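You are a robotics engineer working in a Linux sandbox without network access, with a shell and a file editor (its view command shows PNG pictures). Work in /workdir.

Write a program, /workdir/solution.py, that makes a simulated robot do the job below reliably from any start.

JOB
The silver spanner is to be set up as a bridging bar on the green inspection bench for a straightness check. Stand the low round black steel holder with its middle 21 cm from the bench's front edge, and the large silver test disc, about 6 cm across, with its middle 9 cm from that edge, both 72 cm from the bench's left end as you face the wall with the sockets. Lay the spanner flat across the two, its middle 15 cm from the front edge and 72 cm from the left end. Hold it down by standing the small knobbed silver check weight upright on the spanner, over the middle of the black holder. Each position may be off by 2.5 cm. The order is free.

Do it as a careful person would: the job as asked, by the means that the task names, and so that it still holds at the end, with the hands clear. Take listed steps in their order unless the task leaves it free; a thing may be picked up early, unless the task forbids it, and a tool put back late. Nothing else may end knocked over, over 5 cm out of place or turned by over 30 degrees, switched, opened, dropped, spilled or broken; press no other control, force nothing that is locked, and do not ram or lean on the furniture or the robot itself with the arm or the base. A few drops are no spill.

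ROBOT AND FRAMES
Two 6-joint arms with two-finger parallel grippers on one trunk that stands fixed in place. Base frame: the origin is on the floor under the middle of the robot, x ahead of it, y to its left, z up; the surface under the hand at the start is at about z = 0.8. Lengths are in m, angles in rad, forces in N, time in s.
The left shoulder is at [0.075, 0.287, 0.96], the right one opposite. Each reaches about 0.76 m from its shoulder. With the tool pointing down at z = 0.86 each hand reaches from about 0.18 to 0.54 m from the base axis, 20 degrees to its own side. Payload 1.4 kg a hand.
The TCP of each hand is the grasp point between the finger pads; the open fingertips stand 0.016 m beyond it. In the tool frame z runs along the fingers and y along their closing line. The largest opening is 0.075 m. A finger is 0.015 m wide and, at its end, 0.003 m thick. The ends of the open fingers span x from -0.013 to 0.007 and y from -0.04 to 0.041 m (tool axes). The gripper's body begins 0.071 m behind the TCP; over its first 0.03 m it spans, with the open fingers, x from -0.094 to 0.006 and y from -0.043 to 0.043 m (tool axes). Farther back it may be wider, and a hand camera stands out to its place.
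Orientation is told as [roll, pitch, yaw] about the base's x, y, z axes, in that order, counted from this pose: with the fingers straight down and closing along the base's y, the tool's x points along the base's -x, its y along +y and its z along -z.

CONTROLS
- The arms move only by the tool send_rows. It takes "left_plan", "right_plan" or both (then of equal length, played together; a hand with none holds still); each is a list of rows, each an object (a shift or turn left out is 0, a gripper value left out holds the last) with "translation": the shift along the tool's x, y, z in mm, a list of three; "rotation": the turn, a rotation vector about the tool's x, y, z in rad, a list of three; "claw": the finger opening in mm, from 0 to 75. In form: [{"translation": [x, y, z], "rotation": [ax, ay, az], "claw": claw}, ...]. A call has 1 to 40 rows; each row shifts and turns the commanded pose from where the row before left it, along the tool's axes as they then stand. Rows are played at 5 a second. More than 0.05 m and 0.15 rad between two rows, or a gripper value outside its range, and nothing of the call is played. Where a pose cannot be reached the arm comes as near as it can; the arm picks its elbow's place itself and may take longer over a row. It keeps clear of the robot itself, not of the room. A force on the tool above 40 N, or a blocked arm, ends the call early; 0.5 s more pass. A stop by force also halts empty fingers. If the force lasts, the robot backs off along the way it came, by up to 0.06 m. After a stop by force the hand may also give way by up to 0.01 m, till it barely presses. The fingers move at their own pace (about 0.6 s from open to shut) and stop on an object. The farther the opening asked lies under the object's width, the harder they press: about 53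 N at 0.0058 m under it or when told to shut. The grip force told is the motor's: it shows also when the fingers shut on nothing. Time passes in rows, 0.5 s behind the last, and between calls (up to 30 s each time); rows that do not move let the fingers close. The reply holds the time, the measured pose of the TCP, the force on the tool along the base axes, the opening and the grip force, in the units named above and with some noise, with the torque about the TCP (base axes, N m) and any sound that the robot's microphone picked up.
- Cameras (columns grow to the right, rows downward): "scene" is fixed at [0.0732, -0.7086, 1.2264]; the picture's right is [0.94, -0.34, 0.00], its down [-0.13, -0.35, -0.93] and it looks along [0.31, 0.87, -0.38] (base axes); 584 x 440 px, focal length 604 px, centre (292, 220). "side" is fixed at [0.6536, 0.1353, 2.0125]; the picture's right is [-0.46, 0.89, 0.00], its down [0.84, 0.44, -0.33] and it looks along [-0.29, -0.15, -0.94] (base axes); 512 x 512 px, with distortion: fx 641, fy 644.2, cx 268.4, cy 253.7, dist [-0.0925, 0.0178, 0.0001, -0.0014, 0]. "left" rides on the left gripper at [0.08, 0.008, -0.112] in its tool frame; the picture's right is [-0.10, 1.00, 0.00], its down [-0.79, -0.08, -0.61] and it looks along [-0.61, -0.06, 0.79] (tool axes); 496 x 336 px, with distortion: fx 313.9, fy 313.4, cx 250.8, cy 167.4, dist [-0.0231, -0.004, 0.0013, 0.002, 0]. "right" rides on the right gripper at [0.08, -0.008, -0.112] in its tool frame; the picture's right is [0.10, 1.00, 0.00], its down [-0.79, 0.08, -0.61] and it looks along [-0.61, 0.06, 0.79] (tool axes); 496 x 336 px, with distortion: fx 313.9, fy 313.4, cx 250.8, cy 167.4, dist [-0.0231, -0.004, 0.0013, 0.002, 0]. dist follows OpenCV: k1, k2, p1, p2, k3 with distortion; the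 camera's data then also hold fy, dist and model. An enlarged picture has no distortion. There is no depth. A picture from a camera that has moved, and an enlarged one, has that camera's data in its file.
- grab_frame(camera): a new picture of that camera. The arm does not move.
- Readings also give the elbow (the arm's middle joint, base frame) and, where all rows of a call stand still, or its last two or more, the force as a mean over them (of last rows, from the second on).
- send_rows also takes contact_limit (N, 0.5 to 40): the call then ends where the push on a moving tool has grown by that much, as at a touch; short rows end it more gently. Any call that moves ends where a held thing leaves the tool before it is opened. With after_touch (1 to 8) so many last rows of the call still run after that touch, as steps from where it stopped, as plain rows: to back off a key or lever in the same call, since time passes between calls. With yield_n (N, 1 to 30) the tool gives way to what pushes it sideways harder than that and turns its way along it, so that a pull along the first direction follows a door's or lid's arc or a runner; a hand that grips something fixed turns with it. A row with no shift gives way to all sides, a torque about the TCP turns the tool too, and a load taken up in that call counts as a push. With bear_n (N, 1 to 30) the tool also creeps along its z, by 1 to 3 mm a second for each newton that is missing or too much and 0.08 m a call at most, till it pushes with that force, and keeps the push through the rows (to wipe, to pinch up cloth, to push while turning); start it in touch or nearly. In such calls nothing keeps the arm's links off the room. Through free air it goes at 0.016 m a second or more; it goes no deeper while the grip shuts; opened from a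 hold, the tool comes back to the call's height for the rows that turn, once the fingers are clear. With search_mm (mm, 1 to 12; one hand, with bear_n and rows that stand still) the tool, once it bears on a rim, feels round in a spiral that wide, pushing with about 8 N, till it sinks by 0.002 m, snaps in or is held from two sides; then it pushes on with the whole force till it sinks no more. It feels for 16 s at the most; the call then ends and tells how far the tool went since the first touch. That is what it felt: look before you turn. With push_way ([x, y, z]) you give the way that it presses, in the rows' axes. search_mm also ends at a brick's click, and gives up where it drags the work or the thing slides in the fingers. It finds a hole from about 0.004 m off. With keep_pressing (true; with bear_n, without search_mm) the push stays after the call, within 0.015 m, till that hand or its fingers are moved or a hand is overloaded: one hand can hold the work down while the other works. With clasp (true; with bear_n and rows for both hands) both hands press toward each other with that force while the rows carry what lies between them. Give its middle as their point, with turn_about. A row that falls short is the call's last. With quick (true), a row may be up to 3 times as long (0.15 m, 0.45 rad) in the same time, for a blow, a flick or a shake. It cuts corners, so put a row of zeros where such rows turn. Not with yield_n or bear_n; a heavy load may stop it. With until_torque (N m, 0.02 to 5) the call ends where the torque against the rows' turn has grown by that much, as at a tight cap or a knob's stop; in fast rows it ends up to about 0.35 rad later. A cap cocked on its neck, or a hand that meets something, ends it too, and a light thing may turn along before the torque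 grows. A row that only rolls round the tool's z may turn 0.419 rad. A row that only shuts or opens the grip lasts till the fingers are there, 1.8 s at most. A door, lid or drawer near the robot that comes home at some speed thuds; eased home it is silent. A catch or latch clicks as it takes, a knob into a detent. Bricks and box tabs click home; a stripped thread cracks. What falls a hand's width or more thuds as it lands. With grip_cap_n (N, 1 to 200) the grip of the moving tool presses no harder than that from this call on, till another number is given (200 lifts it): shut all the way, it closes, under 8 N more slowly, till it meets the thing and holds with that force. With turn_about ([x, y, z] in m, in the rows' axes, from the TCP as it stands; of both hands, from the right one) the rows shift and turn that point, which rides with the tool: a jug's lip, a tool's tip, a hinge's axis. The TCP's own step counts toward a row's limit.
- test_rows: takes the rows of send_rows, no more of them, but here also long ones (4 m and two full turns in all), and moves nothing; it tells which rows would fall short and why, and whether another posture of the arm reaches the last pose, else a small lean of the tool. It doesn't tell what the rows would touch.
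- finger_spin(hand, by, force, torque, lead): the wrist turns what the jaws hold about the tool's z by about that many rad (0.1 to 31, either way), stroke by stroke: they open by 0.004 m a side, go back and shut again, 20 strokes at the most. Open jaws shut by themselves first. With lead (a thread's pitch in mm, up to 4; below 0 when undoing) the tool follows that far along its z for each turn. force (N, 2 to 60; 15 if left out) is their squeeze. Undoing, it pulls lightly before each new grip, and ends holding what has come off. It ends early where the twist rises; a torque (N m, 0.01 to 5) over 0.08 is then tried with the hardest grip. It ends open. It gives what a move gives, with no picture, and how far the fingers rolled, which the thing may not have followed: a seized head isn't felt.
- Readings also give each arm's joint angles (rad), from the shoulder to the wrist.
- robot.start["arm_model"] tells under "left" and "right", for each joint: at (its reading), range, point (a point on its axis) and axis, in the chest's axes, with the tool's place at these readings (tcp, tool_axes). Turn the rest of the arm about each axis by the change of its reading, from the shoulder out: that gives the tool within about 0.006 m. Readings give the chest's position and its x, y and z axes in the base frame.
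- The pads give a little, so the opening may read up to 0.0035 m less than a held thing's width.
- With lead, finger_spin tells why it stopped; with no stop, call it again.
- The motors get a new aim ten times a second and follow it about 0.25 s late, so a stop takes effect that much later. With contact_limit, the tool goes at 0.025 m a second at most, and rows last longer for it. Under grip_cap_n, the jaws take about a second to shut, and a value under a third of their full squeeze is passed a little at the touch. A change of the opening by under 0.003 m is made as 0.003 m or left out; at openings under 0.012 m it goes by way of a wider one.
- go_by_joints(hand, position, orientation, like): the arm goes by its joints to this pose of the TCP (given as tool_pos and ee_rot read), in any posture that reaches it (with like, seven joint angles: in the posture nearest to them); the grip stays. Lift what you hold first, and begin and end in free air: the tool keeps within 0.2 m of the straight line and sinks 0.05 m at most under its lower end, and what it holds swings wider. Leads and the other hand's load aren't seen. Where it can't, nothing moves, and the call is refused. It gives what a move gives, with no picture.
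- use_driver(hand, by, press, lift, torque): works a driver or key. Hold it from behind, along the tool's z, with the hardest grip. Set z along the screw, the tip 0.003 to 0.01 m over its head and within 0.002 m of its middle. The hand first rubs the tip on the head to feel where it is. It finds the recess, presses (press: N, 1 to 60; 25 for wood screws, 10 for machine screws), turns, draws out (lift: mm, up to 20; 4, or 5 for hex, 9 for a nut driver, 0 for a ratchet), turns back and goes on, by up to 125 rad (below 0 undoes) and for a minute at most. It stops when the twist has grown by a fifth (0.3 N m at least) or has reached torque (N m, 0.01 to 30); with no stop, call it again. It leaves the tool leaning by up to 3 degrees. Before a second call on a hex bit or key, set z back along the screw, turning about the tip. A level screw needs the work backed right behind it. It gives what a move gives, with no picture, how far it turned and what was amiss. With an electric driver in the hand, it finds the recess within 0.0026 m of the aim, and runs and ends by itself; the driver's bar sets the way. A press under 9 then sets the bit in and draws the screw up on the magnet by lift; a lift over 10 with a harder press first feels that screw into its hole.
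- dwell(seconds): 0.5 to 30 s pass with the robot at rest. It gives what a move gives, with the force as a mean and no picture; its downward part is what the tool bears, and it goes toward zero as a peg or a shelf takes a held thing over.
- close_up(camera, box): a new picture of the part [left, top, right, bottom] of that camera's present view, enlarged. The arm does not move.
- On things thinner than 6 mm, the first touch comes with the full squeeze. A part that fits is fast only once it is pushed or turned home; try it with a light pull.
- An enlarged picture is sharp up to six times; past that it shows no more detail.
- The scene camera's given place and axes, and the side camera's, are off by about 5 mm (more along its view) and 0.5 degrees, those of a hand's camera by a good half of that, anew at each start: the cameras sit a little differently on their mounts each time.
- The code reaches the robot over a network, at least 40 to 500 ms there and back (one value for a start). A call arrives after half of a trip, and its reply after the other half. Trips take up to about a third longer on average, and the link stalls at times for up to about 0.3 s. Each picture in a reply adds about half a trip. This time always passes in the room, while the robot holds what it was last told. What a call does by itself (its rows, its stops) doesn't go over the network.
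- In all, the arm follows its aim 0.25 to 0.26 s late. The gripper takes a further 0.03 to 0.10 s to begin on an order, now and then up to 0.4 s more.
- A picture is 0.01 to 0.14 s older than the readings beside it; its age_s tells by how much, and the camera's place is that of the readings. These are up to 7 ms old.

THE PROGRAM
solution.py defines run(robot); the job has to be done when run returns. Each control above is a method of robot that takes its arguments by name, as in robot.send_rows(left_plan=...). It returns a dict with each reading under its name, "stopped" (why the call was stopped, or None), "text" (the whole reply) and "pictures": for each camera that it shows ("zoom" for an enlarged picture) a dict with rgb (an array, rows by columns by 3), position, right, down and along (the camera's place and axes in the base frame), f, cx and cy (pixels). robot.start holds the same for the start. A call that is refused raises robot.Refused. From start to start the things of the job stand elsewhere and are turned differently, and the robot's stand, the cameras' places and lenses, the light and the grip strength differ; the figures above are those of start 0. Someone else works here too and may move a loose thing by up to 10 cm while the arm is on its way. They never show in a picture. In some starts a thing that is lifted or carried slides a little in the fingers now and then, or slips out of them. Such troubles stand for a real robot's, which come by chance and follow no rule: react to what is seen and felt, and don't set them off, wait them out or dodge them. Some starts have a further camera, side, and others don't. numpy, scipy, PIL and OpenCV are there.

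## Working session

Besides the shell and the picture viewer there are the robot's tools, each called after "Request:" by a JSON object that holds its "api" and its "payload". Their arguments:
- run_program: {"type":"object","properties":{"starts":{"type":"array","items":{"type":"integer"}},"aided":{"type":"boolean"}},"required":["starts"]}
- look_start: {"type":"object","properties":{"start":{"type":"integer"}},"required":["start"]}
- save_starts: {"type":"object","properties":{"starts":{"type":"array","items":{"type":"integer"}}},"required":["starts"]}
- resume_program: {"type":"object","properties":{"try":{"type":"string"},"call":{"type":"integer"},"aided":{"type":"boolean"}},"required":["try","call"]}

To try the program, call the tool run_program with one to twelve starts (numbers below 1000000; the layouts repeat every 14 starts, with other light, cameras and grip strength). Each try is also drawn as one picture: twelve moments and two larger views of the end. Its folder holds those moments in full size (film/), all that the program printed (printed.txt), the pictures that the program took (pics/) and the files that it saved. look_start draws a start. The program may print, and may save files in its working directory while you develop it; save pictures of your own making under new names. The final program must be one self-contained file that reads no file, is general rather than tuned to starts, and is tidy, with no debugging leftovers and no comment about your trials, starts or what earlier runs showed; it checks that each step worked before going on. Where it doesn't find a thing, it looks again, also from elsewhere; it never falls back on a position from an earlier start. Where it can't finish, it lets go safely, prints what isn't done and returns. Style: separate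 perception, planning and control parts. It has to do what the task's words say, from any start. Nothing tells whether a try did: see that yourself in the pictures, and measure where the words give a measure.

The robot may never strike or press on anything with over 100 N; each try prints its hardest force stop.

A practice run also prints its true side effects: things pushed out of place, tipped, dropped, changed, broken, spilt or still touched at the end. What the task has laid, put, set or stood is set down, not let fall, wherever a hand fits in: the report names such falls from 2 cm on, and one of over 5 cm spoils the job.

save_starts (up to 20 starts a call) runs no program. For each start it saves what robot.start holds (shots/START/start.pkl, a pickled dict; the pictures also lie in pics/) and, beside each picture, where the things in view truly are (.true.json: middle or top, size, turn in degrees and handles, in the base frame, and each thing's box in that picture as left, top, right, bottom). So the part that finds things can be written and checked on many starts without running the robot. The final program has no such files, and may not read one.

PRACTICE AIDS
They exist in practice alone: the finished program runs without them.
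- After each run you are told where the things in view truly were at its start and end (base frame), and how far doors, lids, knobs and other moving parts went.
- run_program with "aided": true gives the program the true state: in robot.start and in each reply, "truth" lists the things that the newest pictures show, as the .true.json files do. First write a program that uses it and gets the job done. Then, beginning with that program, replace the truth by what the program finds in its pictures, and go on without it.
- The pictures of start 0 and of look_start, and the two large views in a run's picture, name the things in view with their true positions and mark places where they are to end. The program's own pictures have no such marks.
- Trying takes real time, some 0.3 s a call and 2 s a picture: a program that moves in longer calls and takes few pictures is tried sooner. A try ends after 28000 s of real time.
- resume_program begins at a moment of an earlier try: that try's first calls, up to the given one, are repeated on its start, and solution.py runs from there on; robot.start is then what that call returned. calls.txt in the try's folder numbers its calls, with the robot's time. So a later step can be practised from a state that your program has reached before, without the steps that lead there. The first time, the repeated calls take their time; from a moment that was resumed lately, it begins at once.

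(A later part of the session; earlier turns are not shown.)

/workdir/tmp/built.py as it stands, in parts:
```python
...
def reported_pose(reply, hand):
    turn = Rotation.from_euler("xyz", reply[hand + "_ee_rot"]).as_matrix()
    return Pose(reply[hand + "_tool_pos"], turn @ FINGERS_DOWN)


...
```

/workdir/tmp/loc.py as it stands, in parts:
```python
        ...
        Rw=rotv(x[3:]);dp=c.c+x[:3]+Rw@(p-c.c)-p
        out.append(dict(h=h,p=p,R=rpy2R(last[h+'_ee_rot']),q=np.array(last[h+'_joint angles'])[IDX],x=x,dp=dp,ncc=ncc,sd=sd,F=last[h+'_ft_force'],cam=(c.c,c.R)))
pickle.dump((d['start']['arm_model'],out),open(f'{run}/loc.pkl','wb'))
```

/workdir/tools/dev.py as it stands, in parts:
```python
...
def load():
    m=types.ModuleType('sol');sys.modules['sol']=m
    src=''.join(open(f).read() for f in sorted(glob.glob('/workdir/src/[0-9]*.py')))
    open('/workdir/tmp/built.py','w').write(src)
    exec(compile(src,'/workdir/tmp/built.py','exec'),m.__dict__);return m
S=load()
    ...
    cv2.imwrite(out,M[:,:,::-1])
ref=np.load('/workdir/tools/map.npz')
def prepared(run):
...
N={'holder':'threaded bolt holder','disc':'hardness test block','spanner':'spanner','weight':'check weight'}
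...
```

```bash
''','''    def top_at(self, spots):
        over = level_distance(spots[:, None], self.discs[:, :3]) < self.discs[:, 3]
        return np.where(over[:, 0], self.height, np.where(over.any(1), self.HEAD_TOP, np.nan))

    def surround(self, eye):
        return self.beside
''')
open('/workdir/src/35_things.py','w').write(s)
E
cat > src/50_planning.py <<'E'


# ----------------------------------------------------------------------------
# Planning: what goes where, and in which order
# ----------------------------------------------------------------------------

FROM_LEFT_END = 0.72
FROM_FRONT_EDGE = {HOLDER: 0.21, DISC: 0.09, SPANNER: 0.15, WEIGHT: 0.21}
# The weight stands on the flat root of the spanner's open head, this far from the spanner's middle.
# That is a little more than asked, so the holder and the other two share the difference.
SEAT = 0.066


def asked_place(scene, shape):
    return scene.corner.apply([FROM_FRONT_EDGE[shape], -FROM_LEFT_END, 0])


def goal_of(scene, shape):
    """Where the thing is to be set, given where the things under it are."""
    if shape in (HOLDER, DISC):
        share = (SEAT - FROM_FRONT_EDGE[HOLDER] + FROM_FRONT_EDGE[SPANNER]) / 2
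        return Pose(asked_place(scene, shape) + scene.corner.R[:, 0] * (share if shape is HOLDER else -share))
    holder = scene.poses[HOLDER].p
    if shape is SPANNER:
        span = holder - scene.poses[DISC].p
        yaw = np.arctan2(span[1], span[0])
        return scene.resting(SPANNER, level_pose(holder - SEAT * heading(yaw), yaw))
    spanner = scene.poses[SPANNER]
    along = np.clip(spanner.local(holder)[0], SEAT - 0.002, SEAT + 0.002)
    return scene.resting(WEIGHT, Pose(spanner.apply([along, 0, 0])))


def in_place(scene, shape):
    """Whether the thing is as the job asks, with room to spare."""
    if shape in scene.missing or level_distance(scene.poses[shape].p, asked_place(scene, shape)) > 0.016:
        return False
    pose = scene.poses[shape]
    if shape is SPANNER:
        return (in_place(scene, HOLDER) and in_place(scene, DISC)
                and level_distance(pose.apply([SEAT, 0, 0]), scene.poses[HOLDER].p) < 0.009
                and level_distance(pose.apply([shape.RING_X, 0, 0]), scene.poses[DISC].p) < DISC.radius - 0.005)
    if shape is WEIGHT:
        return (in_place(scene, SPANNER) and pose.tilt < 0.2
                and level_distance(pose.p, scene.poses[HOLDER].p) < 0.013
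                and level_distance(pose.p, scene.poses[SPANNER].apply([SEAT, 0, 0])) < 0.008)
    return True


def next_move(scene):
    """The thing to move next, and whether it goes to its goal rather than aside; None if all is in place."""
    for shape in SHAPES:
        if in_place(scene, shape):
            continue
        pose, goal = scene.poses[shape], goal_of(scene, shape)
        for other, its in reversed(scene.others(shape)):
            on_top = its.p[2] > pose.p[2] + 0.003 and gap_between(shape, pose, other, its) < 0
            in_the_way = (shape is not WEIGHT and not in_place(scene, other)
                          and gap_between(shape, goal, other, its) < 0.02)
            if on_top or in_the_way:
                return other, False
        return shape, True
    return None


def free_poses(scene, shape, yaw, near):
    """Poses on the bare bench, away from the things and from their goals, the nearest first."""
    taken = scene.others(shape) + [(other, Pose(asked_place(scene, other), scene.corner.R))
                                   for other in SHAPES if other is not shape]
    poses = []
    for x, y in itertools.product(np.arange(0.08, 0.31, 0.03), np.arange(-0.27, 0.28, 0.03)):
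        pose = level_pose(scene.corner.apply([x, y - FROM_LEFT_END, 0]), yaw)
        spots = pose.apply(shape.discs[:, :3])
        if (min(gap_between(shape, pose, other, its) for other, its in taken) > 0.045
                and (scene.relief.distance(spots) - shape.discs[:, 3]).min() > 0.03
                and scene.corner.local(spots)[:, 0].min() > 0.05):
            poses.append(pose)
    return sorted(poses, key=lambda pose: level_distance(pose.p, near))


# ----------------------------------------------------------------------------
# Planning: grasps and paths
# ----------------------------------------------------------------------------

@dataclass
class Grip:
    """How a thing is held: its width, the opening round it, and the fingertips' height over its foot."""
    width: float
    opening: float
    tip_height: float
    best_lean: float


GRIPS = {HOLDER: Grip(0.05, 0.075, 0.003, 0.45), DISC: Grip(0.064, 0.075, 0.0025, 0.45),
         SPANNER: Grip(0.013, 0.045, 0.0, 0.15), WEIGHT: Grip(0.024, 0.055, 0.006, 0.3)}
LEANS = np.radians(np.arange(0, 46, 5))
CARRY_HEIGHT = 0.025
TRUNK_FRONT, TRUNK_TOP = 0.15, 0.92


def hold_of(shape, yaw, lean):
    """The tool's pose in the frame of the thing that it holds."""
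    axes = tool_axes(yaw, lean)
    place = -axes @ [0.006 * lean / (np.pi / 4), 0, 0.016]
    place[2] = GRIPS[shape].tip_height - min((axes @ [x, 0, 0.016])[2] for x in (-0.006, 0.006))
    return Pose(place, axes)


def backed_off(tool, distance):
    """The tool drawn back that far, half way between straight up and along its fingers."""
    way = UP - tool.R[:, 2]
    return tool.shifted(distance * way / np.linalg.norm(way))


def gripper_skin(opening):
    """Points on the fingers, the gripper's body, the wrist and the camera, in the tool frame."""
    points = []
    for side, depth in itertools.product((-1, 1), np.arange(0, 0.088, 0.0125)):
        for x in np.linspace(0.006, -0.006 - depth, 2 + int(depth / 0.025)):
            points.append([x, side * (opening / 2 + 0.003 + 0.22 * depth), 0.016 - depth])
    points += itertools.product((-0.094, -0.04, 0.015), np.linspace(-0.07, 0.07, 7), (-0.075, -0.1))
    points += itertools.product((0.067, 0.095), (-0.022, 0.022), (-0.097, -0.127))
    points += [[-0.03 + 0.035 * np.cos(a), 0.035 * np.sin(a), z] for a in np.arange(6) * 1.047 for z in (-0.14, -0.2)]
    return np.array(points)


def clearances(scene, points, taken=None):
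    """Each point's distance from the clutter, from the robot's trunk and from the things but the taken one."""
    distances = np.minimum(scene.relief.distance(points), np.hypot(np.maximum(points[..., 0] - TRUNK_FRONT, 0),
                                                                   np.maximum(points[..., 2] - TRUNK_TOP, 0)))
    for shape, pose in scene.others(taken):
        local = pose.local(points)
        beside = (level_distance(local[..., None, :], shape.discs[:, :3]) - shape.discs[:, 3]).min(-1)
        distances = np.minimum(distances, np.hypot(np.maximum(beside, 0), np.maximum(local[..., 2] - shape.height, 0)))
    return distances


def crowding(scene, shape, tool):
    """A cost for how near the open gripper comes to anything else while it reaches for the thing."""
    skin = gripper_skin(GRIPS[shape].opening)
    points = np.array([backed_off(tool, distance).apply(skin) for distance in (0, 0.02, 0.05)])
    wanted = np.where(skin[:, 2] > -0.02, 0.012, 0.022)
    return np.sum((np.maximum(wanted - clearances(scene, points, shape), 0) / 0.005) ** 2)


def workable(arm, tool):
    """Whether the arm reaches this grasp with some reserve, and the poses above it."""
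    seed = np.r_[arm.azimuth(tool.p), arm.home[1:5], 0.0]
    for pose in (tool, backed_off(tool, 0.06), tool.shifted(0.04 * UP + 0.008 * heading(arm.azimuth(tool.p)))):
        seed = arm.solve(pose, seed, margin=0.07)
        if seed is None:
            return False
    return True


@dataclass
class Transfer:
    """A hand takes the thing at start and sets it down at end; hold is the tool's pose in the thing's frame."""
    hand: str
    start: Pose
    end: Pose
    hold: Pose


def best_stance(scene, arm, shape, pose, hold):
    """(cost, pose) for the best way to stand at the thing, or None. A round thing counts as turned to suit."""
    azimuth = arm.azimuth(pose.p)
    options = []
    for turn in np.radians([0, 15, -15, 30, -30, 45, -45, 60, -60, 90, -90]) if shape.round else [0]:
        turned = level_pose(pose.p, azimuth + turn) if shape.round else pose
        tool = turned @ hold
        skew = wrapped(np.arctan2(-tool.R[0, 1], tool.R[1, 1]) - 0.6 * azimuth)
        options.append((crowding(scene, shape, tool) + 2 * skew ** 2, turned, tool))
    for cost, turned, tool in sorted(options, key=lambda option: option[0]):
        if workable(arm, tool):
            return cost, turned
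    return None


def plan_transfer(scene, arms, shape, start, end):
    """The best way to move the thing in one grasp, or None."""
    best, least = None, 150.0
    options = [(4 * (lean - GRIPS[shape].best_lean) ** 2 + 3 * level_distance(start.p, arm.points[0]), hand, yaw, lean)
               for hand, arm in arms.items() for yaw in ((0,) if shape.round else (0, np.pi)) for lean in LEANS]
    for cost, hand, yaw, lean in sorted(options):
        hold, poses = hold_of(shape, yaw, lean), []
        for pose in (start, end):
            stance = best_stance(scene, arms[hand], shape, pose, hold) if cost < least else None
            cost += stance[0] if stance else np.inf
            poses.append(stance and stance[1])
        if cost < least:
            best, least = Transfer(hand, *poses, hold), cost
    return best


def plan_move(scene, arms, shape, to_goal):
    """A transfer toward the thing's goal or aside, and whether it ends at the goal; or None."""
    scene.relief.update()
    start = scene.poses[shape]
    if to_goal:
        goal = goal_of(scene, shape)
        transfer = plan_transfer(scene, arms, shape, start, goal)
        if transfer:
            return transfer, True
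        spots = free_poses(scene, shape, start.yaw + wrapped(goal.yaw - start.yaw) / 2, (start.p + goal.p) / 2)
    else:
        spots = free_poses(scene, shape, start.yaw, start.p)
    for spot in spots[:15]:
        transfer = plan_transfer(scene, arms, shape, start, spot)
        if transfer and level_distance(spot.p, start.p) > 0.02:
            return transfer, False
    return None


def between(start, end, step):
    """Poses on the straight way from start to end, the last of them end."""
    twist = start.twist_to(end)
    count = int(np.ceil(max(np.linalg.norm(twist[:3]), 0.2 * np.linalg.norm(twist[3:]), 1e-6) / step))
    return [start.toward(end, share) for share in np.arange(1, count + 1) / count]


def carry_route(scene, shape, start, end):
    """The carried thing's poses from above start to above end: over the bench, and round things rather than over."""
    best, least = None, np.inf
    shifts = np.arange(-3, 4) * 0.04
    for x, y in itertools.product(shifts, shifts):
        via = start.toward(end, 0.5).shifted([x, y, 0])
        route = [start] + between(start, via, 0.01) + between(via, end, 0.01)
        places = np.array([pose.p for pose in route])
        spots = np.array([pose.apply(shape.discs[:, :3]) for pose in route])
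        spots[..., 2] = BENCH_Z
        tops = np.full(len(route), BENCH_Z)
        for other, its in scene.others(shape):
            gaps = (level_distance(spots[:, :, None], its.apply(other.discs[:, :3]))
                    - shape.discs[:, 3:] - other.discs[:, 3]).min((1, 2))
            tops = np.where(gaps < 0.015, np.maximum(tops, its.p[2] + other.height), tops)
        room = np.minimum(scene.relief.distance(spots), scene.corner.local(spots)[..., 0]) - shape.discs[:, 3]
        along = np.r_[0, np.cumsum(level_distance(places[1:], places[:-1]))]
        cost = along[-1] + np.sum(tops - BENCH_Z) + 2 * np.sum(np.maximum(0.025 - room.min(1), 0))
        if cost < least:
            heights = np.max(tops + 0.009 - np.abs(along[:, None] - along), axis=1).clip(BENCH_Z + CARRY_HEIGHT)
            best, least = [Pose([*pose.p[:2], z], pose.R) for pose, z in zip(route, heights)], cost
    return best


def joint_steps(arm, start, end, step):
    """Joint angles from start to end, so many that the tool moves by about step from one to the next."""
    poses = [arm.read_pose(start + share * (end - start)) for share in np.linspace(0, 1, 7)]
    twists = np.array([a.twist_to(b) for a, b in zip(poses, poses[1:])])
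    longest = max(np.linalg.norm(twists[:, :3], axis=1).max(), 0.3 * np.linalg.norm(twists[:, 3:], axis=1).max())
    count = max(1, int(np.ceil(6 * longest / step)))
    return [start + share * (end - start) for share in np.arange(1, count + 1) / count]


def travel_route(scene, arm, joints, target, opening):
    """Joint angles by which the empty hand gets to the target pose clear of everything, or None."""
    def raised(pose, seed):
        for height, back in ((0.1, 0.04), (0.06, 0.03), (0.03, 0.03), (0.0, 0.04)):
            rise = np.clip(BENCH_Z + 0.17 - pose.p[2], 0, height)
            found = arm.solve(pose.shifted(rise * UP - back * heading(arm.azimuth(pose.p))), seed)
            if found is not None:
                return found
        return seed

    end = arm.solve(target, np.r_[arm.azimuth(target.p), arm.home[1:5], 0.0], margin=0.02)
    if end is None:
        return None
    if scene is None:
        return [end]
    leave, arrive = raised(arm.true_pose(joints), joints), raised(target, end)
    middle = np.r_[(leave[0] + arrive[0]) / 2, arm.home[1:5], (leave[5] + arrive[5]) / 2]
    skin = gripper_skin(opening)
    best, most = None, -np.inf
    for route in ([end], [arrive, end], [leave, end], [leave, arrive, end], [leave, middle, arrive, end]):
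        steps = [joints] + [each for a, b in zip([joints] + route, route) for each in joint_steps(arm, a, b, 0.015)]
        points = np.array([arm.true_pose(each).apply(skin) for each in steps])
        room = np.minimum(clearances(scene, points), points[..., 2] - BENCH_Z).min(1)
        if room.min() > min(0.03, 0.85 * room[0], 0.85 * room[-1]):
            return route
        if room[1:-1].min(initial=1) > most:
            best, most = route, room[1:-1].min(initial=1)
    return best


def stations(*rows):
    return [Pose(row[:3], tool_axes(*np.radians(row[3:]))) for row in rows]


# Tool poses (x, y, z, yaw and lean in degrees) whose pictures overlap and cover all that the arms reach.
SURVEY = {
    "left": stations((0.28, 0.12, 0.98, 0, -5), (0.40, 0.10, 0.95, -20, 12), (0.43, 0.20, 1.02, 0, 22),
                     (0.33, 0.20, 0.92, -10, 20), (0.27, 0.28, 0.98, 0, -5), (0.38, 0.26, 0.96, 35, 0),
                     (0.42, 0.40, 1.00, 20, 10), (0.28, 0.44, 0.98, 15, -5), (0.30, 0.54, 0.98, 30, 0)),
    "right": stations((0.27, -0.45, 0.98, 0, -5), (0.42, -0.36, 1.00, 0, 10), (0.34, -0.25, 0.92, -10, 22),
                      (0.27, -0.26, 0.98, 15, -5), (0.40, -0.20, 0.96, 40, 0), (0.43, -0.18, 1.02, 0, 20),
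                      (0.42, -0.03, 1.02, 25, 24), (0.33, 0.00, 0.96, 25, 5), (0.28, -0.10, 0.98, 0, -5))}
PARKED = dict(zip(HANDS, stations((0.27, 0.5, 0.98, 0, 0), (0.27, -0.45, 0.98, 0, -5))))


def vantage_points(arms, spot):
    """(hand, tool pose) for looking at a spot and all round it, the nearer hand first."""
    for hand in sorted(HANDS, key=lambda name: level_distance(spot, arms[name].points[0])):
        arm = arms[hand]
        for ahead, aside in ((0, 0), (0.07, 0), (-0.08, 0), (0, 0.09), (0, -0.09)):
            aim = spot + [ahead, aside, 0]
            yaw = max(0.6 * arm.azimuth(aim), -0.3)
            for lean, short in ((0.0, 0.02), (0.15, 0.05), (0.3, 0.09), (0.45, 0.14), (0.5, 0.2)):
                tool = Pose([*(aim - short * heading(yaw))[:2], BENCH_Z + 0.14], tool_axes(yaw, lean))
                if 0.24 < tool.p[0] < 0.52 and arm.solve(tool, arm.home, margin=0.06) is not None:
                    yield hand, tool
                    break
E
cat > src/60_control.py <<'E'


# ----------------------------------------------------------------------------
# Control: one arm
# ----------------------------------------------------------------------------

class Trouble(Exception):
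    """A step did not work out; the text says what happened."""


class Hand:
    """Moves one arm. Its soft joints trail their command, so the command leads by the friction's lag and a bias."""

    LAG = np.array([0.004, 0.010, 0.0065, 0.004, 0.004, 0.005])

    def __init__(self, robot, name):
        self.robot, self.name = robot, name
        self.arm = ArmModel(robot.start, name)
        self.camera = HandCamera(robot.start, name)
        self.bias, self.ways = np.zeros(6), np.zeros(6)
        self._note(robot.start)
        self.told = reported_pose(robot.start, name)

    def _note(self, reply):
        self.reply = reply
        joints = reported_joints(reply, self.name)
        tool, _, jacobian = self.arm.chain(joints)
        miss = tool.twist_to(reported_pose(reply, self.name))
        self.joints = joints + np.linalg.solve(jacobian.T @ jacobian + 1e-4 * np.eye(6), jacobian.T @ miss)

    @property
    def tool(self):
        return self.arm.true_pose(self.joints)

    @property
    def opening(self):
        return self.reply[self.name + "_width"]

    def _send(self, poses, opening=None, **options):
        """Play commanded poses as rows; returns why they ended early, or None."""
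        rows, told = [], self.told
        for pose in poses:
            twist = told.twist_to(pose)
            count = int(max(np.linalg.norm(twist[:3]) / 0.048, np.linalg.norm(twist[3:]) / 0.145)) + 1
            for part in [told.toward(pose, share) for share in np.arange(1, count + 1) / count]:
                step, told = told.inverse() @ part, part
                row = {"translation": (1000 * step.p).tolist(), "rotation": rotation_vector(step.R).tolist()}
                rows.append((row if opening is None else dict(row, claw=1000 * opening), part))
        for first in range(0, len(rows), 40):
            batch = rows[first:first + 40]
            self._note(self.robot.send_rows(**{self.name + "_plan": [row for row, _ in batch]}, **options))
            self.told = batch[-1][1]
            if self.reply["stopped"] or "out of reach" in self.reply["text"]:
                self.told, self.ways = reported_pose(self.reply, self.name), np.zeros(6)
                return self.reply["stopped"] or "out of reach"
        return None

    def _drive(self, path, touching=False, **options):
        """Go through these joint angles, one to a row, and learn the bias unless the hand touches something."""
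        poses, turned_at = [], self.joints
        for joints in path:
            moving = np.abs(joints - turned_at) > 0.0012
            self.ways = np.where(moving, np.sign(joints - turned_at), self.ways)
            turned_at = np.where(moving, joints, turned_at)
            command = np.clip(joints + self.bias + self.LAG * self.ways, *(self.arm.limits + [[0.003], [-0.003]]))
            poses.append(self.arm.read_pose(command))
        stop = self._send(poses, **options)
        if stop:
            raise Trouble(f"the {self.name} arm stopped: {stop}")
        if not touching:
            self.bias = np.clip(command - self.joints - self.LAG * self.ways, -0.08, 0.08)

    def travel(self, route, opening=None):
        """Go by the joints through the route's joint angles."""
        legs = zip([self.joints] + route, route)
        self._drive([each for a, b in legs for each in joint_steps(self.arm, a, b, 0.04)], opening=opening)

    def follow(self, poses, **options):
        """Go through these tool poses, one to a row."""
        path = [self.joints]
        for pose in poses:
            path.append(self.arm.solve(pose, path[-1], margin=0.005))
            if path[-1] is None:
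                raise Trouble(f"the {self.name} arm does not reach")
        self._drive(path[1:], **options)

    def move(self, pose, step=0.015, **options):
        self.follow(between(self.tool, pose, step), **options)

    def settle(self, pose, tolerance=0.0008):
        """Correct the command until the tool rests at the pose."""
        for _ in range(3):
            miss = self.tool.twist_to(pose)
            if np.linalg.norm(miss[:3]) < tolerance and np.linalg.norm(miss[3:]) < 10 * tolerance:
                return
            self.move(pose)

    def grip(self, opening):
        stop = self._send([self.told], opening=opening)
        if stop:
            raise Trouble(f"the {self.name} hand stopped: {stop}")

    def view(self):
        picture = self.robot.grab_frame(camera=self.name)["pictures"][self.name]
        return View(picture, self.name, self.camera, self.arm, self.reply)
E
cat > src/70_job.py <<'E'


# ----------------------------------------------------------------------------
# Control: the job
# ----------------------------------------------------------------------------

class Job:
    def __init__(self, robot):
        self.hands = {name: Hand(robot, name) for name in HANDS}
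        self.arms = {name: hand.arm for name, hand in self.hands.items()}
        self.scene = None

    def go(self, hand, pose, opening=FULL_OPENING):
        """Bring an empty hand to a pose in free air, with the other one out of its way."""
        for other in self.hands.values():
            if other is not hand and pose is not PARKED[hand.name]:
                self.park(other)
        route = travel_route(self.scene, hand.arm, hand.joints, pose, max(opening, hand.opening))
        if route is None:
            raise Trouble(f"the {hand.name} arm does not reach")
        hand.travel(route, opening)

    def park(self, hand):
        if np.linalg.norm(hand.tool.p - PARKED[hand.name].p) > 0.08:
            self.go(hand, PARKED[hand.name])

    def survey(self):
        views = []
        for name, hand in self.hands.items():
            own = []
            for pose in SURVEY[name]:
                self.go(hand, pose)
                own.append(hand.view())
            calibrate_camera(hand.camera, own)
            views += own
        bench_map = BenchMap(views)
        corner = find_bench_corner(views)
        if corner is None:
            raise Trouble("the bench's front edge and left end were not found")
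        self.scene = Scene(bench_map, corner, views)
        self.scene.relief.update()

    def look(self, hand, *focus, held=None):
        """Take a picture; tells whether it shows the things in focus."""
        return set(focus) <= set(self.scene.observe(hand.view(), focus, held))

    def search(self, shape):
        """Look for a missing thing round its last place, then all over the bench."""
        last = self.scene.poses.get(shape)
        points = itertools.chain(vantage_points(self.arms, last.p) if last else (),
                                 ((name, pose) for name in HANDS for pose in SURVEY[name]))
        views = []
        for name, pose in points:
            self.go(self.hands[name], pose)
            views.append(self.hands[name].view())
            self.scene.observe(views[-1])
            if self.scene.find(shape, views[-4:]):
                return True
        return False

    def reach(self, hand, shape, transfer):
        """Bring the open fingers round the thing; False if it is no longer where the plan has it."""
        def grasp():
            pose = self.scene.poses[shape]
            return (Pose(pose.p, transfer.start.R) if shape.round else pose) @ transfer.hold

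        self.go(hand, backed_off(grasp(), 0.06), GRIPS[shape].opening)
        for distance in (0.025, 0.003):
            if not self.look(hand, shape) or level_distance(self.scene.poses[shape].p, transfer.start.p) > 0.012:
                hand.move(backed_off(hand.tool, 0.06 - distance - 0.03))
                return False
            hand.move(backed_off(grasp(), distance), 0.008)
            hand.settle(backed_off(grasp(), distance))
        self.look(hand, shape)
        hand.move(grasp(), 0.002, touching=True)
        return True

    def lower(self, hand, pose):
        """Go down to the pose, and on in short steps until the tool is borne."""
        hand.move(pose, 0.003, touching=True)
        for depth in np.arange(1, 9) * 0.0015:
            hand.move(pose.shifted(-depth * UP), touching=True)
            if hand.tool.p[2] > pose.p[2] - depth + 0.004:
                return

    def transfer(self, shape, transfer, to_goal):
        hand, grip, scene = self.hands[transfer.hand], GRIPS[shape], self.scene
        if not self.reach(hand, shape, transfer):
            return
        start = Pose(scene.poses[shape].p, transfer.start.R) if shape.round else scene.poses[shape]
        try:
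            if shape is SPANNER:
                self.lower(hand, start @ transfer.hold)
            hand.grip(0)
            if abs(hand.opening - grip.width + 0.001) > 0.005:
                raise Trouble(f"the {shape.name} is not in the fingers")
            on_tool = hand.tool.inverse() @ start
            on_tool = Pose(on_tool.p * [1, 0, 1], transfer.hold.R.T)
            on_tool, _ = measure_in_hand(shape, hand.view(), on_tool)
            route = carry_route(scene, shape, start, transfer.end)
            hand.move(route[0] @ on_tool.inverse(), 0.008)
            hand.settle(route[0] @ on_tool.inverse(), 0.003)
            on_tool, _ = measure_in_hand(shape, hand.view(), on_tool)
            hand.follow([pose @ on_tool.inverse() for pose in route[:0:-2][::-1]])
            view = hand.view()
            under = {SPANNER: (HOLDER, DISC), WEIGHT: (SPANNER,)}.get(shape, ()) if to_goal else ()
            scene.observe(view, (), (shape, on_tool))
            on_tool, _ = measure_in_hand(shape, view, on_tool)
            end = transfer.end
            above = end.shifted(0.007 * UP) @ on_tool.inverse()
            hand.move(above, 0.005)
            hand.settle(above)
            hand.view()
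            self.lower(hand, end @ on_tool.inverse())
            scene.put(shape, scene.resting(shape, hand.tool @ on_tool))
        except Trouble as trouble:
            print(trouble)
            scene.poses[shape] = scene.resting(shape, level_pose(hand.tool.p, start.yaw))
            scene.missing.add(shape)
        hand.grip(grip.opening)
        hand.move(backed_off(hand.tool, 0.06), 0.012)
        if shape not in scene.missing:
            self.look(hand, shape)

    def run(self):
        self.survey()
        for _ in range(12):
            for shape in SHAPES:
                if shape in self.scene.missing and not self.search(shape):
                    raise Trouble(f"the {shape.name} was not found")
            move = next_move(self.scene)
            if move is None:
                break
            plan = plan_move(self.scene, self.arms, *move)
            if plan is None:
                raise Trouble(f"the {move[0].name} is out of reach")
            self.transfer(move[0], *plan)
        for hand in self.hands.values():
            self.park(hand)


def run(robot):
    try:
        Job(robot).run()
    except Trouble as trouble:
        print(trouble)
E
cat > tools/recorder.py <<'E'


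# dev only: record every call and the program's beliefs
import pickle, traceback, time as _time
class _Rec:
    def __init__(s, robot):
        s.robot, s.start, s.Refused, s.log = robot, robot.start, robot.Refused, []
    def __getattr__(s, name):
        def call(**kw):
            reply = getattr(s.robot, name)(**kw)
            s.log.append(dict(call=name, kw=kw, reply=dict(reply), where=[f.name for f in traceback.extract_stack()[:-1]][-7:]))
            return reply
        return call
_run = run
def run(robot):
    rec = _Rec(robot)
    try:
        _run(rec)
    finally:
        pickle.dump(dict(start=dict(robot.start), log=rec.log), open('calls.pkl', 'wb'))
E
cat > build.sh <<'E'
#!/bin/sh
cd /workdir
if [ "$1" = dev ]; then cat src/[0-9]*.py tools/recorder.py > solution.py; else cat src/[0-9]*.py > solution.py; fi
python3 -c "import ast;ast.parse(open('solution.py').read())" && wc -l solution.py
E
chmod +x build.sh
cat > tmp/t10.py <<'E'
import sys;sys.path.insert(0,'tools')
from dev import *
for run in RUNS+['006_start1']:
    st,arms,cams,V,T,sv,M,tomap=prepared(run)
    t0=time.time();sc=S.Scene(M,S.find_bench_corner(sv),sv);print(run,'scene %.1f'%(time.time()-t0),[s.name for s in sc.missing])
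    while True:
        mv=S.next_move(sc)
        if mv is None: break
        t0=time.time();pl=S.plan_move(sc,arms,*mv)
        if pl is None: print('  no plan',mv[0].name);break
        tr,fin=pl;a,b=tr.start@tr.hold,tr.end@tr.hold;t1=time.time()
        rt=S.carry_route(sc,mv[0],tr.start,tr.end)
        print('  ',mv[0].name,mv[1],fin,tr.hand,'lean %.0f'%np.degrees(np.arccos(-a.R[2,2])),'yaw %.0f %.0f'%(np.degrees(tr.start.yaw),np.degrees(tr.end.yaw)),'crowd %.1f %.1f'%(S.crowding(sc,mv[0],a),S.crowding(sc,mv[0],b)),'route',len(rt),'%.0f'%(max(p.p[2] for p in rt)*1000-800),'t %.1f %.1f'%(t1-t0,time.time()-t1))
        sc.put(mv[0],sc.resting(mv[0],tr.end))
E
python3 tmp/t10.py
```

```text
007_start0 scene 9.2 []
   holder True True right lean 45 yaw 11 18 crowd 0.0 0.0 route 15 25 t 0.6 0.0
   disc True True right lean 25 yaw 5 29 crowd 0.0 0.0 route 23 25 t 0.2 0.0
   spanner True True left lean 10 yaw -0 -0 crowd 0.0 0.0 route 19 27 t 0.3 0.0
   weight True True right lean 15 yaw 16 18 crowd 0.0 0.0 route 19 35 t 0.2 0.0
007_start2 scene 9.8 []
   holder True True right lean 30 yaw 11 9 crowd 0.0 0.0 route 13 25 t 0.3 0.0
   weight False False right lean 15 yaw 9 5 crowd 0.0 0.0 route 5 25 t 0.2 0.0
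   disc True True right lean 25 yaw -1 18 crowd 0.0 0.0 route 29 25 t 0.2 0.0
   spanner True True left lean 25 yaw -1 -0 crowd 0.0 0.0 route 31 27 t 0.3 0.1
   weight True True right lean 15 yaw 5 9 crowd 0.0 0.0 route 19 35 t 0.2 0.0
007_start3 scene 9.3 []
   holder True True right lean 35 yaw 7 14 crowd 0.0 0.0 route 13 25 t 0.4 0.0
   disc True True right lean 45 yaw -3 23 crowd 0.0 0.0 route 28 25 t 0.4 0.0
   spanner True True left lean 15 yaw 0 0 crowd 0.0 0.0 route 27 27 t 0.2 0.0
   weight True True right lean 20 yaw 7 14 crowd 0.0 0.0 route 30 35 t 0.3 0.0
007_start5 scene 9.9 []
   holder True True right lean 40 yaw 9 7 crowd 0.0 0.0 route 11 25 t 0.6 0.0
   disc True True right lean 45 yaw -25 14 crowd 0.5 0.0 route 30 25 t 0.7 0.1
   spanner True True right lean 25 yaw -0 0 crowd 0.0 0.0 route 15 27 t 0.3 0.0
   weight True True right lean 20 yaw -3 7 crowd 0.0 0.0 route 29 35 t 0.2 0.0
007_start6 scene 10.0 []
  no plan holder
007_start7 scene 9.5 []
   holder True True left lean 25 yaw -17 -32 crowd 0.0 0.0 route 17 25 t 0.3 0.0
   disc True True right lean 40 yaw 1 52 crowd 1.9 0.3 route 32 25 t 0.7 0.0
   spanner True True left lean 15 yaw -0 0 crowd 0.0 0.0 route 23 27 t 0.3 0.0
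   weight True True right lean 10 yaw 56 12 crowd 0.1 0.0 route 27 35 t 0.4 0.0
006_start1 scene 10.9 []
   holder True True left lean 25 yaw -13 -24 crowd 0.0 0.0 route 15 25 t 0.3 0.0
   disc True True right lean 25 yaw 16 24 crowd 0.0 0.0 route 24 25 t 0.2 0.0
   spanner True True left lean 10 yaw -0 0 crowd 0.0 0.0 route 33 27 t 0.2 0.1
   weight True True right lean 15 yaw 12 15 crowd 0.0 0.0 route 21 35 t 0.2 0.0
```

```bash
cd /workdir && ./build.sh dev
```

```text
1609 solution.py
```

Request:
{"api": "run_program", "payload": {"starts": [0], "aided": true}}

```text
start 0: the program ran to its end; ended at 384 s after 250 calls; force stops 0; side effects: none; picture: runs/008_start0/film.png
truly, at the start (base frame, m): threaded bolt holder middle [0.573, -0.055, 0.809], turned -36.0 degrees; inspection bench front top [0.37, -0.05, 0.8], turned -90.0 degrees; hardness test block middle [0.496, -0.141, 0.807], turned -96.0 degrees; spanner middle [0.475, 0.092, 0.804], turned 0.0 degrees; check weight middle [0.369, -0.214, 0.818], turned 127.0 degrees; m-twenty-four gauged nut middle [0.63, -0.145, 0.855], turned -90.0 degrees; m-sixteen test stud middle [0.64, 0.113, 0.933], turned -90.0 degrees; m-twenty gauged nut middle [0.63, -0.07, 0.854], turned -90.0 degrees; m-sixteen test stud middle [0.64, 0.183, 0.933], turned -90.0 degrees; m-sixteen gauged nut middle [0.63, 0.005, 0.853], turned -90.0 degrees; m-sixteen test stud middle [0.64, 0.253, 0.933], turned -90.0 degrees; sorting tray middle [0.62, -0.34, 0.815], turned -90.0 degrees; stud rack middle [0.64, 0.183, 0.834], turned -90.0 degrees; bare steel zero plate middle [0.56, 0.338, 0.807], turned -83.0 degrees
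truly, at the end (base frame, m): threaded bolt holder middle [0.444, -0.053, 0.809], turned -13.0 degrees; inspection bench front top [0.37, -0.05, 0.8], turned -90.0 degrees; hardness test block middle [0.318, -0.053, 0.807], turned -72.0 degrees; spanner middle [0.38, -0.052, 0.82], turned 1.0 degrees; check weight middle [0.447, -0.049, 0.841], turned 38.0 degrees; m-sixteen hex nut middle [0.572, 0.503, 0.81], turned -54.0 degrees; m-sixteen hex nut middle [0.572, 0.441, 0.81], turned -67.0 degrees; m-sixteen hex nut middle [0.572, 0.565, 0.81], turned -38.0 degrees; sample tray middle [0.6, 0.503, 0.812], turned -90.0 degrees; bare steel zero plate middle [0.56, 0.338, 0.807], turned -83.0 degrees; m-sixteen hex bolt middle [0.62, -0.53, 0.813], turned -170.0 degrees; sorting tray middle [0.62, -0.53, 0.815], turned -90.0 degrees; m-sixteen hex nut middle [0.628, 0.503, 0.81], turned -67.0 degrees; m-sixteen hex nut middle [0.628, 0.441, 0.81], turned -55.0 degrees; sorting tray middle [0.62, -0.34, 0.815], turned -90.0 degrees; m-sixteen hex nut middle [0.628, 0.565, 0.81], turned -81.0 degrees
truly, parts that move: coating thickness gauge power switch turns from 0 (shut) to 90 (open) degrees: 0 at the start, 0 to 0 on the way, 0 at the end; torque checker power switch turns from 0 (shut) to 90 (open) degrees: 0 at the start, 0 to 0 on the way, 0 at the end; coating thickness gauge zero button slides from 0 (shut) to 4 (open) mm: -0 at the start, -0 to -0 on the way, -0 at the end
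the left arm stopped: stopped in row 4 (left hand): the held thing left the tool; the commanded pose is now the measured one
the left arm stopped: stopped in row 5 (left hand): the held thing left the tool; the commanded pose is now the measured one
the right arm stopped: stopped in row 9 (right hand): the held thing left the tool; the commanded pose is now the measured one
```

View /workdir/runs/008_start0/film.png

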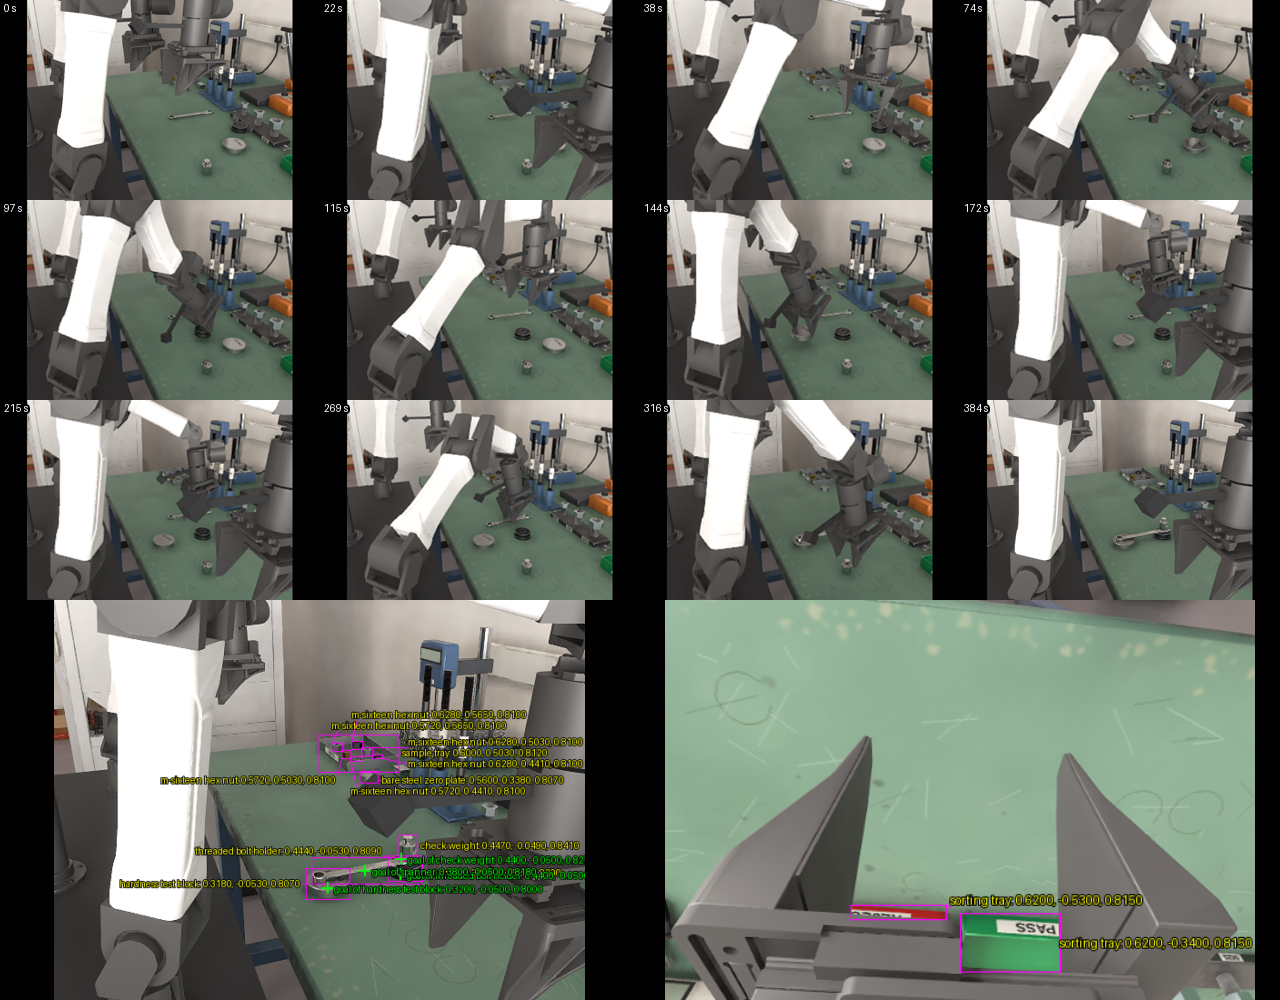

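```bash
cd /workdir && ls runs/008_start0 | head; cat > tools/calls.py <<'E'
import sys;sys.path.insert(0,'/workdir/tools')
from dev import *
run=sys.argv[1];a=int(sys.argv[2]);b=int(sys.argv[3])
d=pickle.load(open(f'/workdir/runs/{run}/calls.pkl','rb'));last=d['start']
for i,e in enumerate(d['log'],1):
    r=e['reply'];w=[x for x in e['where'] if x not in('run','call','_send','_drive','follow','<module>','_run')]
    if a<=i<b:
        if e['call']=='send_rows':
            h='left' if 'left_plan' in e['kw'] else 'right';rows=e['kw'][h+'_plan'];P=S.reported_pose(last,h)
            cmd=P.R@np.sum([x['translation'] for x in rows],0)
            print(i,'%.0f'%r['t'],h[0],'/'.join(w[-3:]),len(rows),'cmd',cmd,'got',(np.array(r[h+'_tool_pos'])-P.p)*1000,'z %.1f'%(r[h+'_tool_pos'][2]*1000-800),'F',np.array(r[h+'_ft_force']),'w %.1f'%(r[h+'_width']*1000),(r['stopped'] or '')[:60])
        else:
            T={t['name']:t for t in r.get('truth',[])}
            print(i,'  pic','/'.join(w[-3:-1]),*[f"{k[0]}{(np.array(T[n]['centre'])*1000-[0,0,800]).astype(int).tolist()}t{T[n].get('tilt')}" for k,n in N.items() if n in T])
    if 't' in r: last=r
E
python3 tools/calls.py 008_start0 37 100
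```

```text
calls.pkl
calls.txt
film
film.png
pics
printed.txt
solution.py
37   pic _run_code/survey h[573, -55, 9]t0 d[496, -141, 7]t0 s[475, 92, 4]t1 w[369, -214, 18]t0
38 68 r reach/go/travel 9 cmd [ 212.5   57.5 -190.7] got [261.3  56.4 -90.6] z 90.1 F [-7.  -4.3  0.1] w 75.0 
39   pic reach/look h[573, -55, 9]t0 d[496, -141, 7]t0 s[475, 92, 4]t1 w[369, -214, 18]t0
40 71 r transfer/reach/move 5 cmd [ 11.9   0.2 -32.4] got [ 12.4  -1.1 -32.5] z 57.6 F [-4.  -1.7  1.7] w 75.0 
41 72 r reach/settle/move 1 cmd [-0.4  6.3 11.1] got [2.3 4.1 3.7] z 61.3 F [1.5 0.  0. ] w 75.0 
42 74 r reach/settle/move 1 cmd [-2.  -6.  -4.7] got [-1.4 -3.  -3.5] z 57.8 F [ 4.8  4.4 -0.4] w 75.0 
43 75 r reach/settle/move 1 cmd [-3.1  3.6  0.1] got [-2.9  0.6 -2.2] z 55.6 F [ 1.   0.6 -1.1] w 75.0 
44   pic reach/look h[573, -55, 9]t0 d[496, -141, 7]t0 s[475, 92, 4]t1 w[369, -214, 18]t0
45 78 r transfer/reach/move 3 cmd [ 16.5  -0.8 -22.7] got [ 13.1   1.2 -14.3] z 41.3 F [-5.1 -2.9  0.2] w 75.0 
46 79 r reach/settle/move 1 cmd [-4.8 -1.8 -7.9] got [ 0.5  0.9 -1.2] z 40.1 F [ 3.3  3.  -0.1] w 75.0 
47 80 r reach/settle/move 1 cmd [-4.7  1.8 -2.8] got [-4.3  0.4 -4.3] z 35.8 F [-0.2 -0.6  0.6] w 75.0 
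48 81 r reach/settle/move 1 cmd [ 7.9 -2.7  6.9] got [ 3.  -2.9  2.2] z 38.0 F [-3.7 -2.2  0.5] w 75.0 
49   pic reach/look h[573, -55, 9]t0 d[496, -141, 7]t0 s[475, 92, 4]t1 w[369, -214, 18]t0
50 84 r transfer/reach/move 2 cmd [-1.1 -1.6 -6.8] got [ 2.7 -0.2 -0.4] z 37.6 F [-1.2 -0.6  3.4] w 75.0 
51 86 r transfer/grip 1 cmd [0. 0. 0.] got [ 3.7 -1.   2.4] z 40.0 F [-0.6  0.1  3. ] w 47.0 
52   pic _run_code/transfer h[574, -55, 9]t1 d[496, -141, 7]t0 s[475, 92, 4]t1 w[369, -214, 18]t0
53 89 r transfer/move 4 cmd [ 6.8  3.8 45.6] got [-6.4 -2.6  7.5] z 47.5 F [ 5.1  3.1 -4.7] w 47.0 
54 90 r transfer/settle/move 2 cmd [ 8.1  3.1 19.2] got [ 4.9  1.8 18. ] z 65.5 F [-1.1 -0.8 -3.5] w 47.0 
55   pic _run_code/transfer h[573, -57, 32]t0 d[496, -141, 7]t0 s[475, 92, 4]t1 w[369, -214, 18]t0
56 94 r transfer 8 cmd [-133.6   16.9    0.3] got [-132.5    0.9    1.1] z 66.6 F [ 4.8  3.2 -3.1] w 47.0 
57   pic _run_code/transfer h[441, -56, 34]t0 d[496, -141, 7]t0 s[475, 92, 4]t1 w[369, -214, 18]t0
58 97 r transfer/move 4 cmd [ -2.    0.6 -26.6] got [  0.4   2.1 -15.3] z 51.3 F [0.8 0.1 1. ] w 47.0 
59 98 r transfer/settle/move 1 cmd [ 2.3 -3.6 -2.6] got [ 1.  -1.6 -3.4] z 47.9 F [-0.2  1.   1.2] w 47.0 
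60 99 r transfer/settle/move 1 cmd [ 1.5  8.1 12.8] got [-1.8  2.   0.7] z 48.6 F [ 2.   3.7 -4.9] w 47.0 
61 100 r transfer/settle/move 1 cmd [-0.5 -2.7 -8.5] got [ 0.5  1.4 -0.1] z 48.5 F [-3.7 -3.6 -2.2] w 47.0 
62   pic _run_code/transfer h[441, -53, 16]t0 d[496, -141, 7]t0 s[475, 92, 4]t1 w[369, -214, 18]t0
63 103 r transfer/lower/move 3 cmd [-0.1 -7.4 -9.9] got [ 0.9 -3.5 -7.1] z 41.4 F [-0.8  1.  -1. ] w 47.0 
64 104 r transfer/lower/move 1 cmd [-2.3  3.5 -1.5] got [-0.5  1.9  0.6] z 42.0 F [ 0.4 -0.5 -1. ] w 47.0 
65 105 r transfer/lower/move 1 cmd [ 1.5 -2.4 -1.7] got [ 1.8 -0.8 -0.9] z 41.1 F [ 0.9  0.9 -0.3] w 47.0 
66 106 r transfer/lower/move 1 cmd [-2.3  3.6 -1.5] got [-0.8  1.3 -0.1] z 41.0 F [-1.  -0.9  0.5] w 47.0 
67 108 r transfer/lower/move 1 cmd [-0.  -0.  -1.5] got [ 0.4  1.  -0.2] z 40.8 F [-1.7 -2.5  1.3] w 47.0 
68 109 r transfer/grip 1 cmd [0. 0. 0.] got [4.2 3.  5.1] z 45.9 F [-1.2 -0.6  0.5] w 75.0 
69 111 r transfer/move 5 cmd [-15.9  -4.3  73.8] got [-13.4  -3.6  70.5] z 116.4 F [ 4.1  2.5 -1.3] w 75.0 
70   pic transfer/look h[444, -53, 9]t0 d[496, -141, 7]t0 s[475, 92, 4]t1 w[369, -214, 18]t0
71 115 r search/go/travel 7 cmd [-12.1  -8.7  -5.2] got [-6.6 -9.4 24.1] z 140.5 F [-1.4 -0.1 -1.5] w 75.0 
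72   pic _run_code/search h[444, -53, 9]t0 d[496, -141, 7]t0 s[475, 92, 4]t1 w[369, -214, 18]t0
73 118 r reach/go/travel 5 cmd [ 62.6 -82.  -48.4] got [ 61.6 -82.  -49.5] z 91.0 F [8.2 3.  0.8] w 75.0 
74   pic reach/look h[444, -53, 9]t0 d[496, -141, 7]t0 s[475, 92, 4]t1 w[369, -214, 18]t0
75 122 r transfer/reach/move 5 cmd [  0.9  -2.5 -44.8] got [  2.3  -1.8 -34.3] z 56.7 F [-1.1  0.3  3. ] w 75.0 
76 123 r reach/settle/move 1 cmd [4.7 2.5 2. ] got [ 1.1  0.1 -3.7] z 53.0 F [-5.5 -2.3 -0.2] w 75.0 
77 124 r reach/settle/move 1 cmd [-3.5  2.5  1. ] got [-1.4  1.9  1.5] z 54.5 F [-2.1 -1.6 -0.8] w 75.0 
78 125 r reach/settle/move 1 cmd [ 1.9 -5.3  5.5] got [-0.5 -3.3 -2.4] z 52.1 F [ 6.3  3.4 -2. ] w 75.0 
79   pic reach/look h[444, -53, 9]t0 d[496, -141, 7]t0 s[475, 92, 4]t1 w[369, -214, 18]t0
80 128 r transfer/reach/move 3 cmd [  3.5   1.2 -27.9] got [  4.4  -0.1 -18.5] z 33.6 F [-1.9 -0.3  2.4] w 75.0 
81 129 r reach/settle/move 1 cmd [3.7 8.6 3.2] got [4.7 5.8 1.6] z 35.2 F [-0.9  0.   0.2] w 75.0 
82 130 r reach/settle/move 1 cmd [-3.5 -8.7  2.8] got [-4.7 -4.8 -5.6] z 29.6 F [ 1.9  1.2 -2. ] w 75.0 
83 132 r reach/settle/move 1 cmd [2.5 5.2 6.6] got [0.1 1.9 2.6] z 32.2 F [-0.7 -0.7 -2. ] w 75.0 
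84   pic reach/look h[444, -53, 9]t0 d[496, -141, 7]t0 s[475, 92, 4]t1 w[369, -214, 18]t0
85 134 r transfer/reach/move 3 cmd [  2.5   2.3 -10.3] got [5.  2.5 2.1] z 34.3 F [-4.7 -1.9  1. ] w 75.0 
86 136 r transfer/grip 1 cmd [0. 0. 0.] got [ 0.4 -0.5  0.1] z 34.4 F [-4.5 -1.6 -0.5] w 61.6 
87   pic _run_code/transfer h[444, -53, 9]t0 d[496, -140, 8]t0 s[475, 92, 4]t1 w[369, -214, 18]t0
88 139 r transfer/move 4 cmd [ 5.7 -3.1 38.3] got [-6.6 -5.  10.7] z 45.1 F [ 0.2  1.3 -6.2] w 61.6 
89 140 r transfer/settle/move 2 cmd [10.2  7.5 15.6] got [ 8.4  4.7 15.7] z 60.8 F [ 3.7  1.3 -6.2] w 61.6 
90   pic _run_code/transfer h[444, -53, 9]t0 d[497, -141, 32]t1 s[475, 92, 4]t1 w[369, -214, 18]t0
91 144 r transfer 11 cmd [-161.1  126.9    4.9] got [-187.3   94.3    4. ] z 64.8 F [ 4.4  3.9 -3.9] w 61.6 
92   pic _run_code/transfer h[444, -53, 9]t0 d[314, -52, 35]t1 s[475, 92, 4]t1 w[369, -214, 18]t0
93 148 r transfer/move 5 cmd [  3.7  -5.3 -26.7] got [  3.6  -5.1 -18.4] z 46.4 F [ 0.4  0.8 -1. ] w 61.6 
94 149 r transfer/settle/move 1 cmd [-2.8  8.6  1. ] got [-1.9  3.4 -3.3] z 43.1 F [-3.1 -5.9 -3.8] w 61.6 
95 150 r transfer/settle/move 1 cmd [ 1.2 -2.3  5.5] got [1.2 0.1 0.9] z 44.0 F [ 3.2  3.1 -7.3] w 61.6 
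96 151 r transfer/settle/move 1 cmd [-0.7 -3.1 -0.3] got [-0.5 -1.8  0.8] z 44.8 F [ 1.5  3.4 -5.2] w 61.6 
97   pic _run_code/transfer h[444, -53, 9]t0 d[316, -55, 15]t1 s[475, 92, 4]t1 w[369, -214, 18]t0
98 154 r transfer/lower/move 3 cmd [ -2.3   2.2 -13.6] got [-0.4  3.1 -5.9] z 38.9 F [-0.4  0.2 -0.2] w 61.6 
99 155 r transfer/lower/move 1 cmd [ 2.3 -2.4 -1.5] got [ 1.5 -1.2 -1.5] z 37.4 F [-0.2  3.2 -2. ] w 61.6 
```

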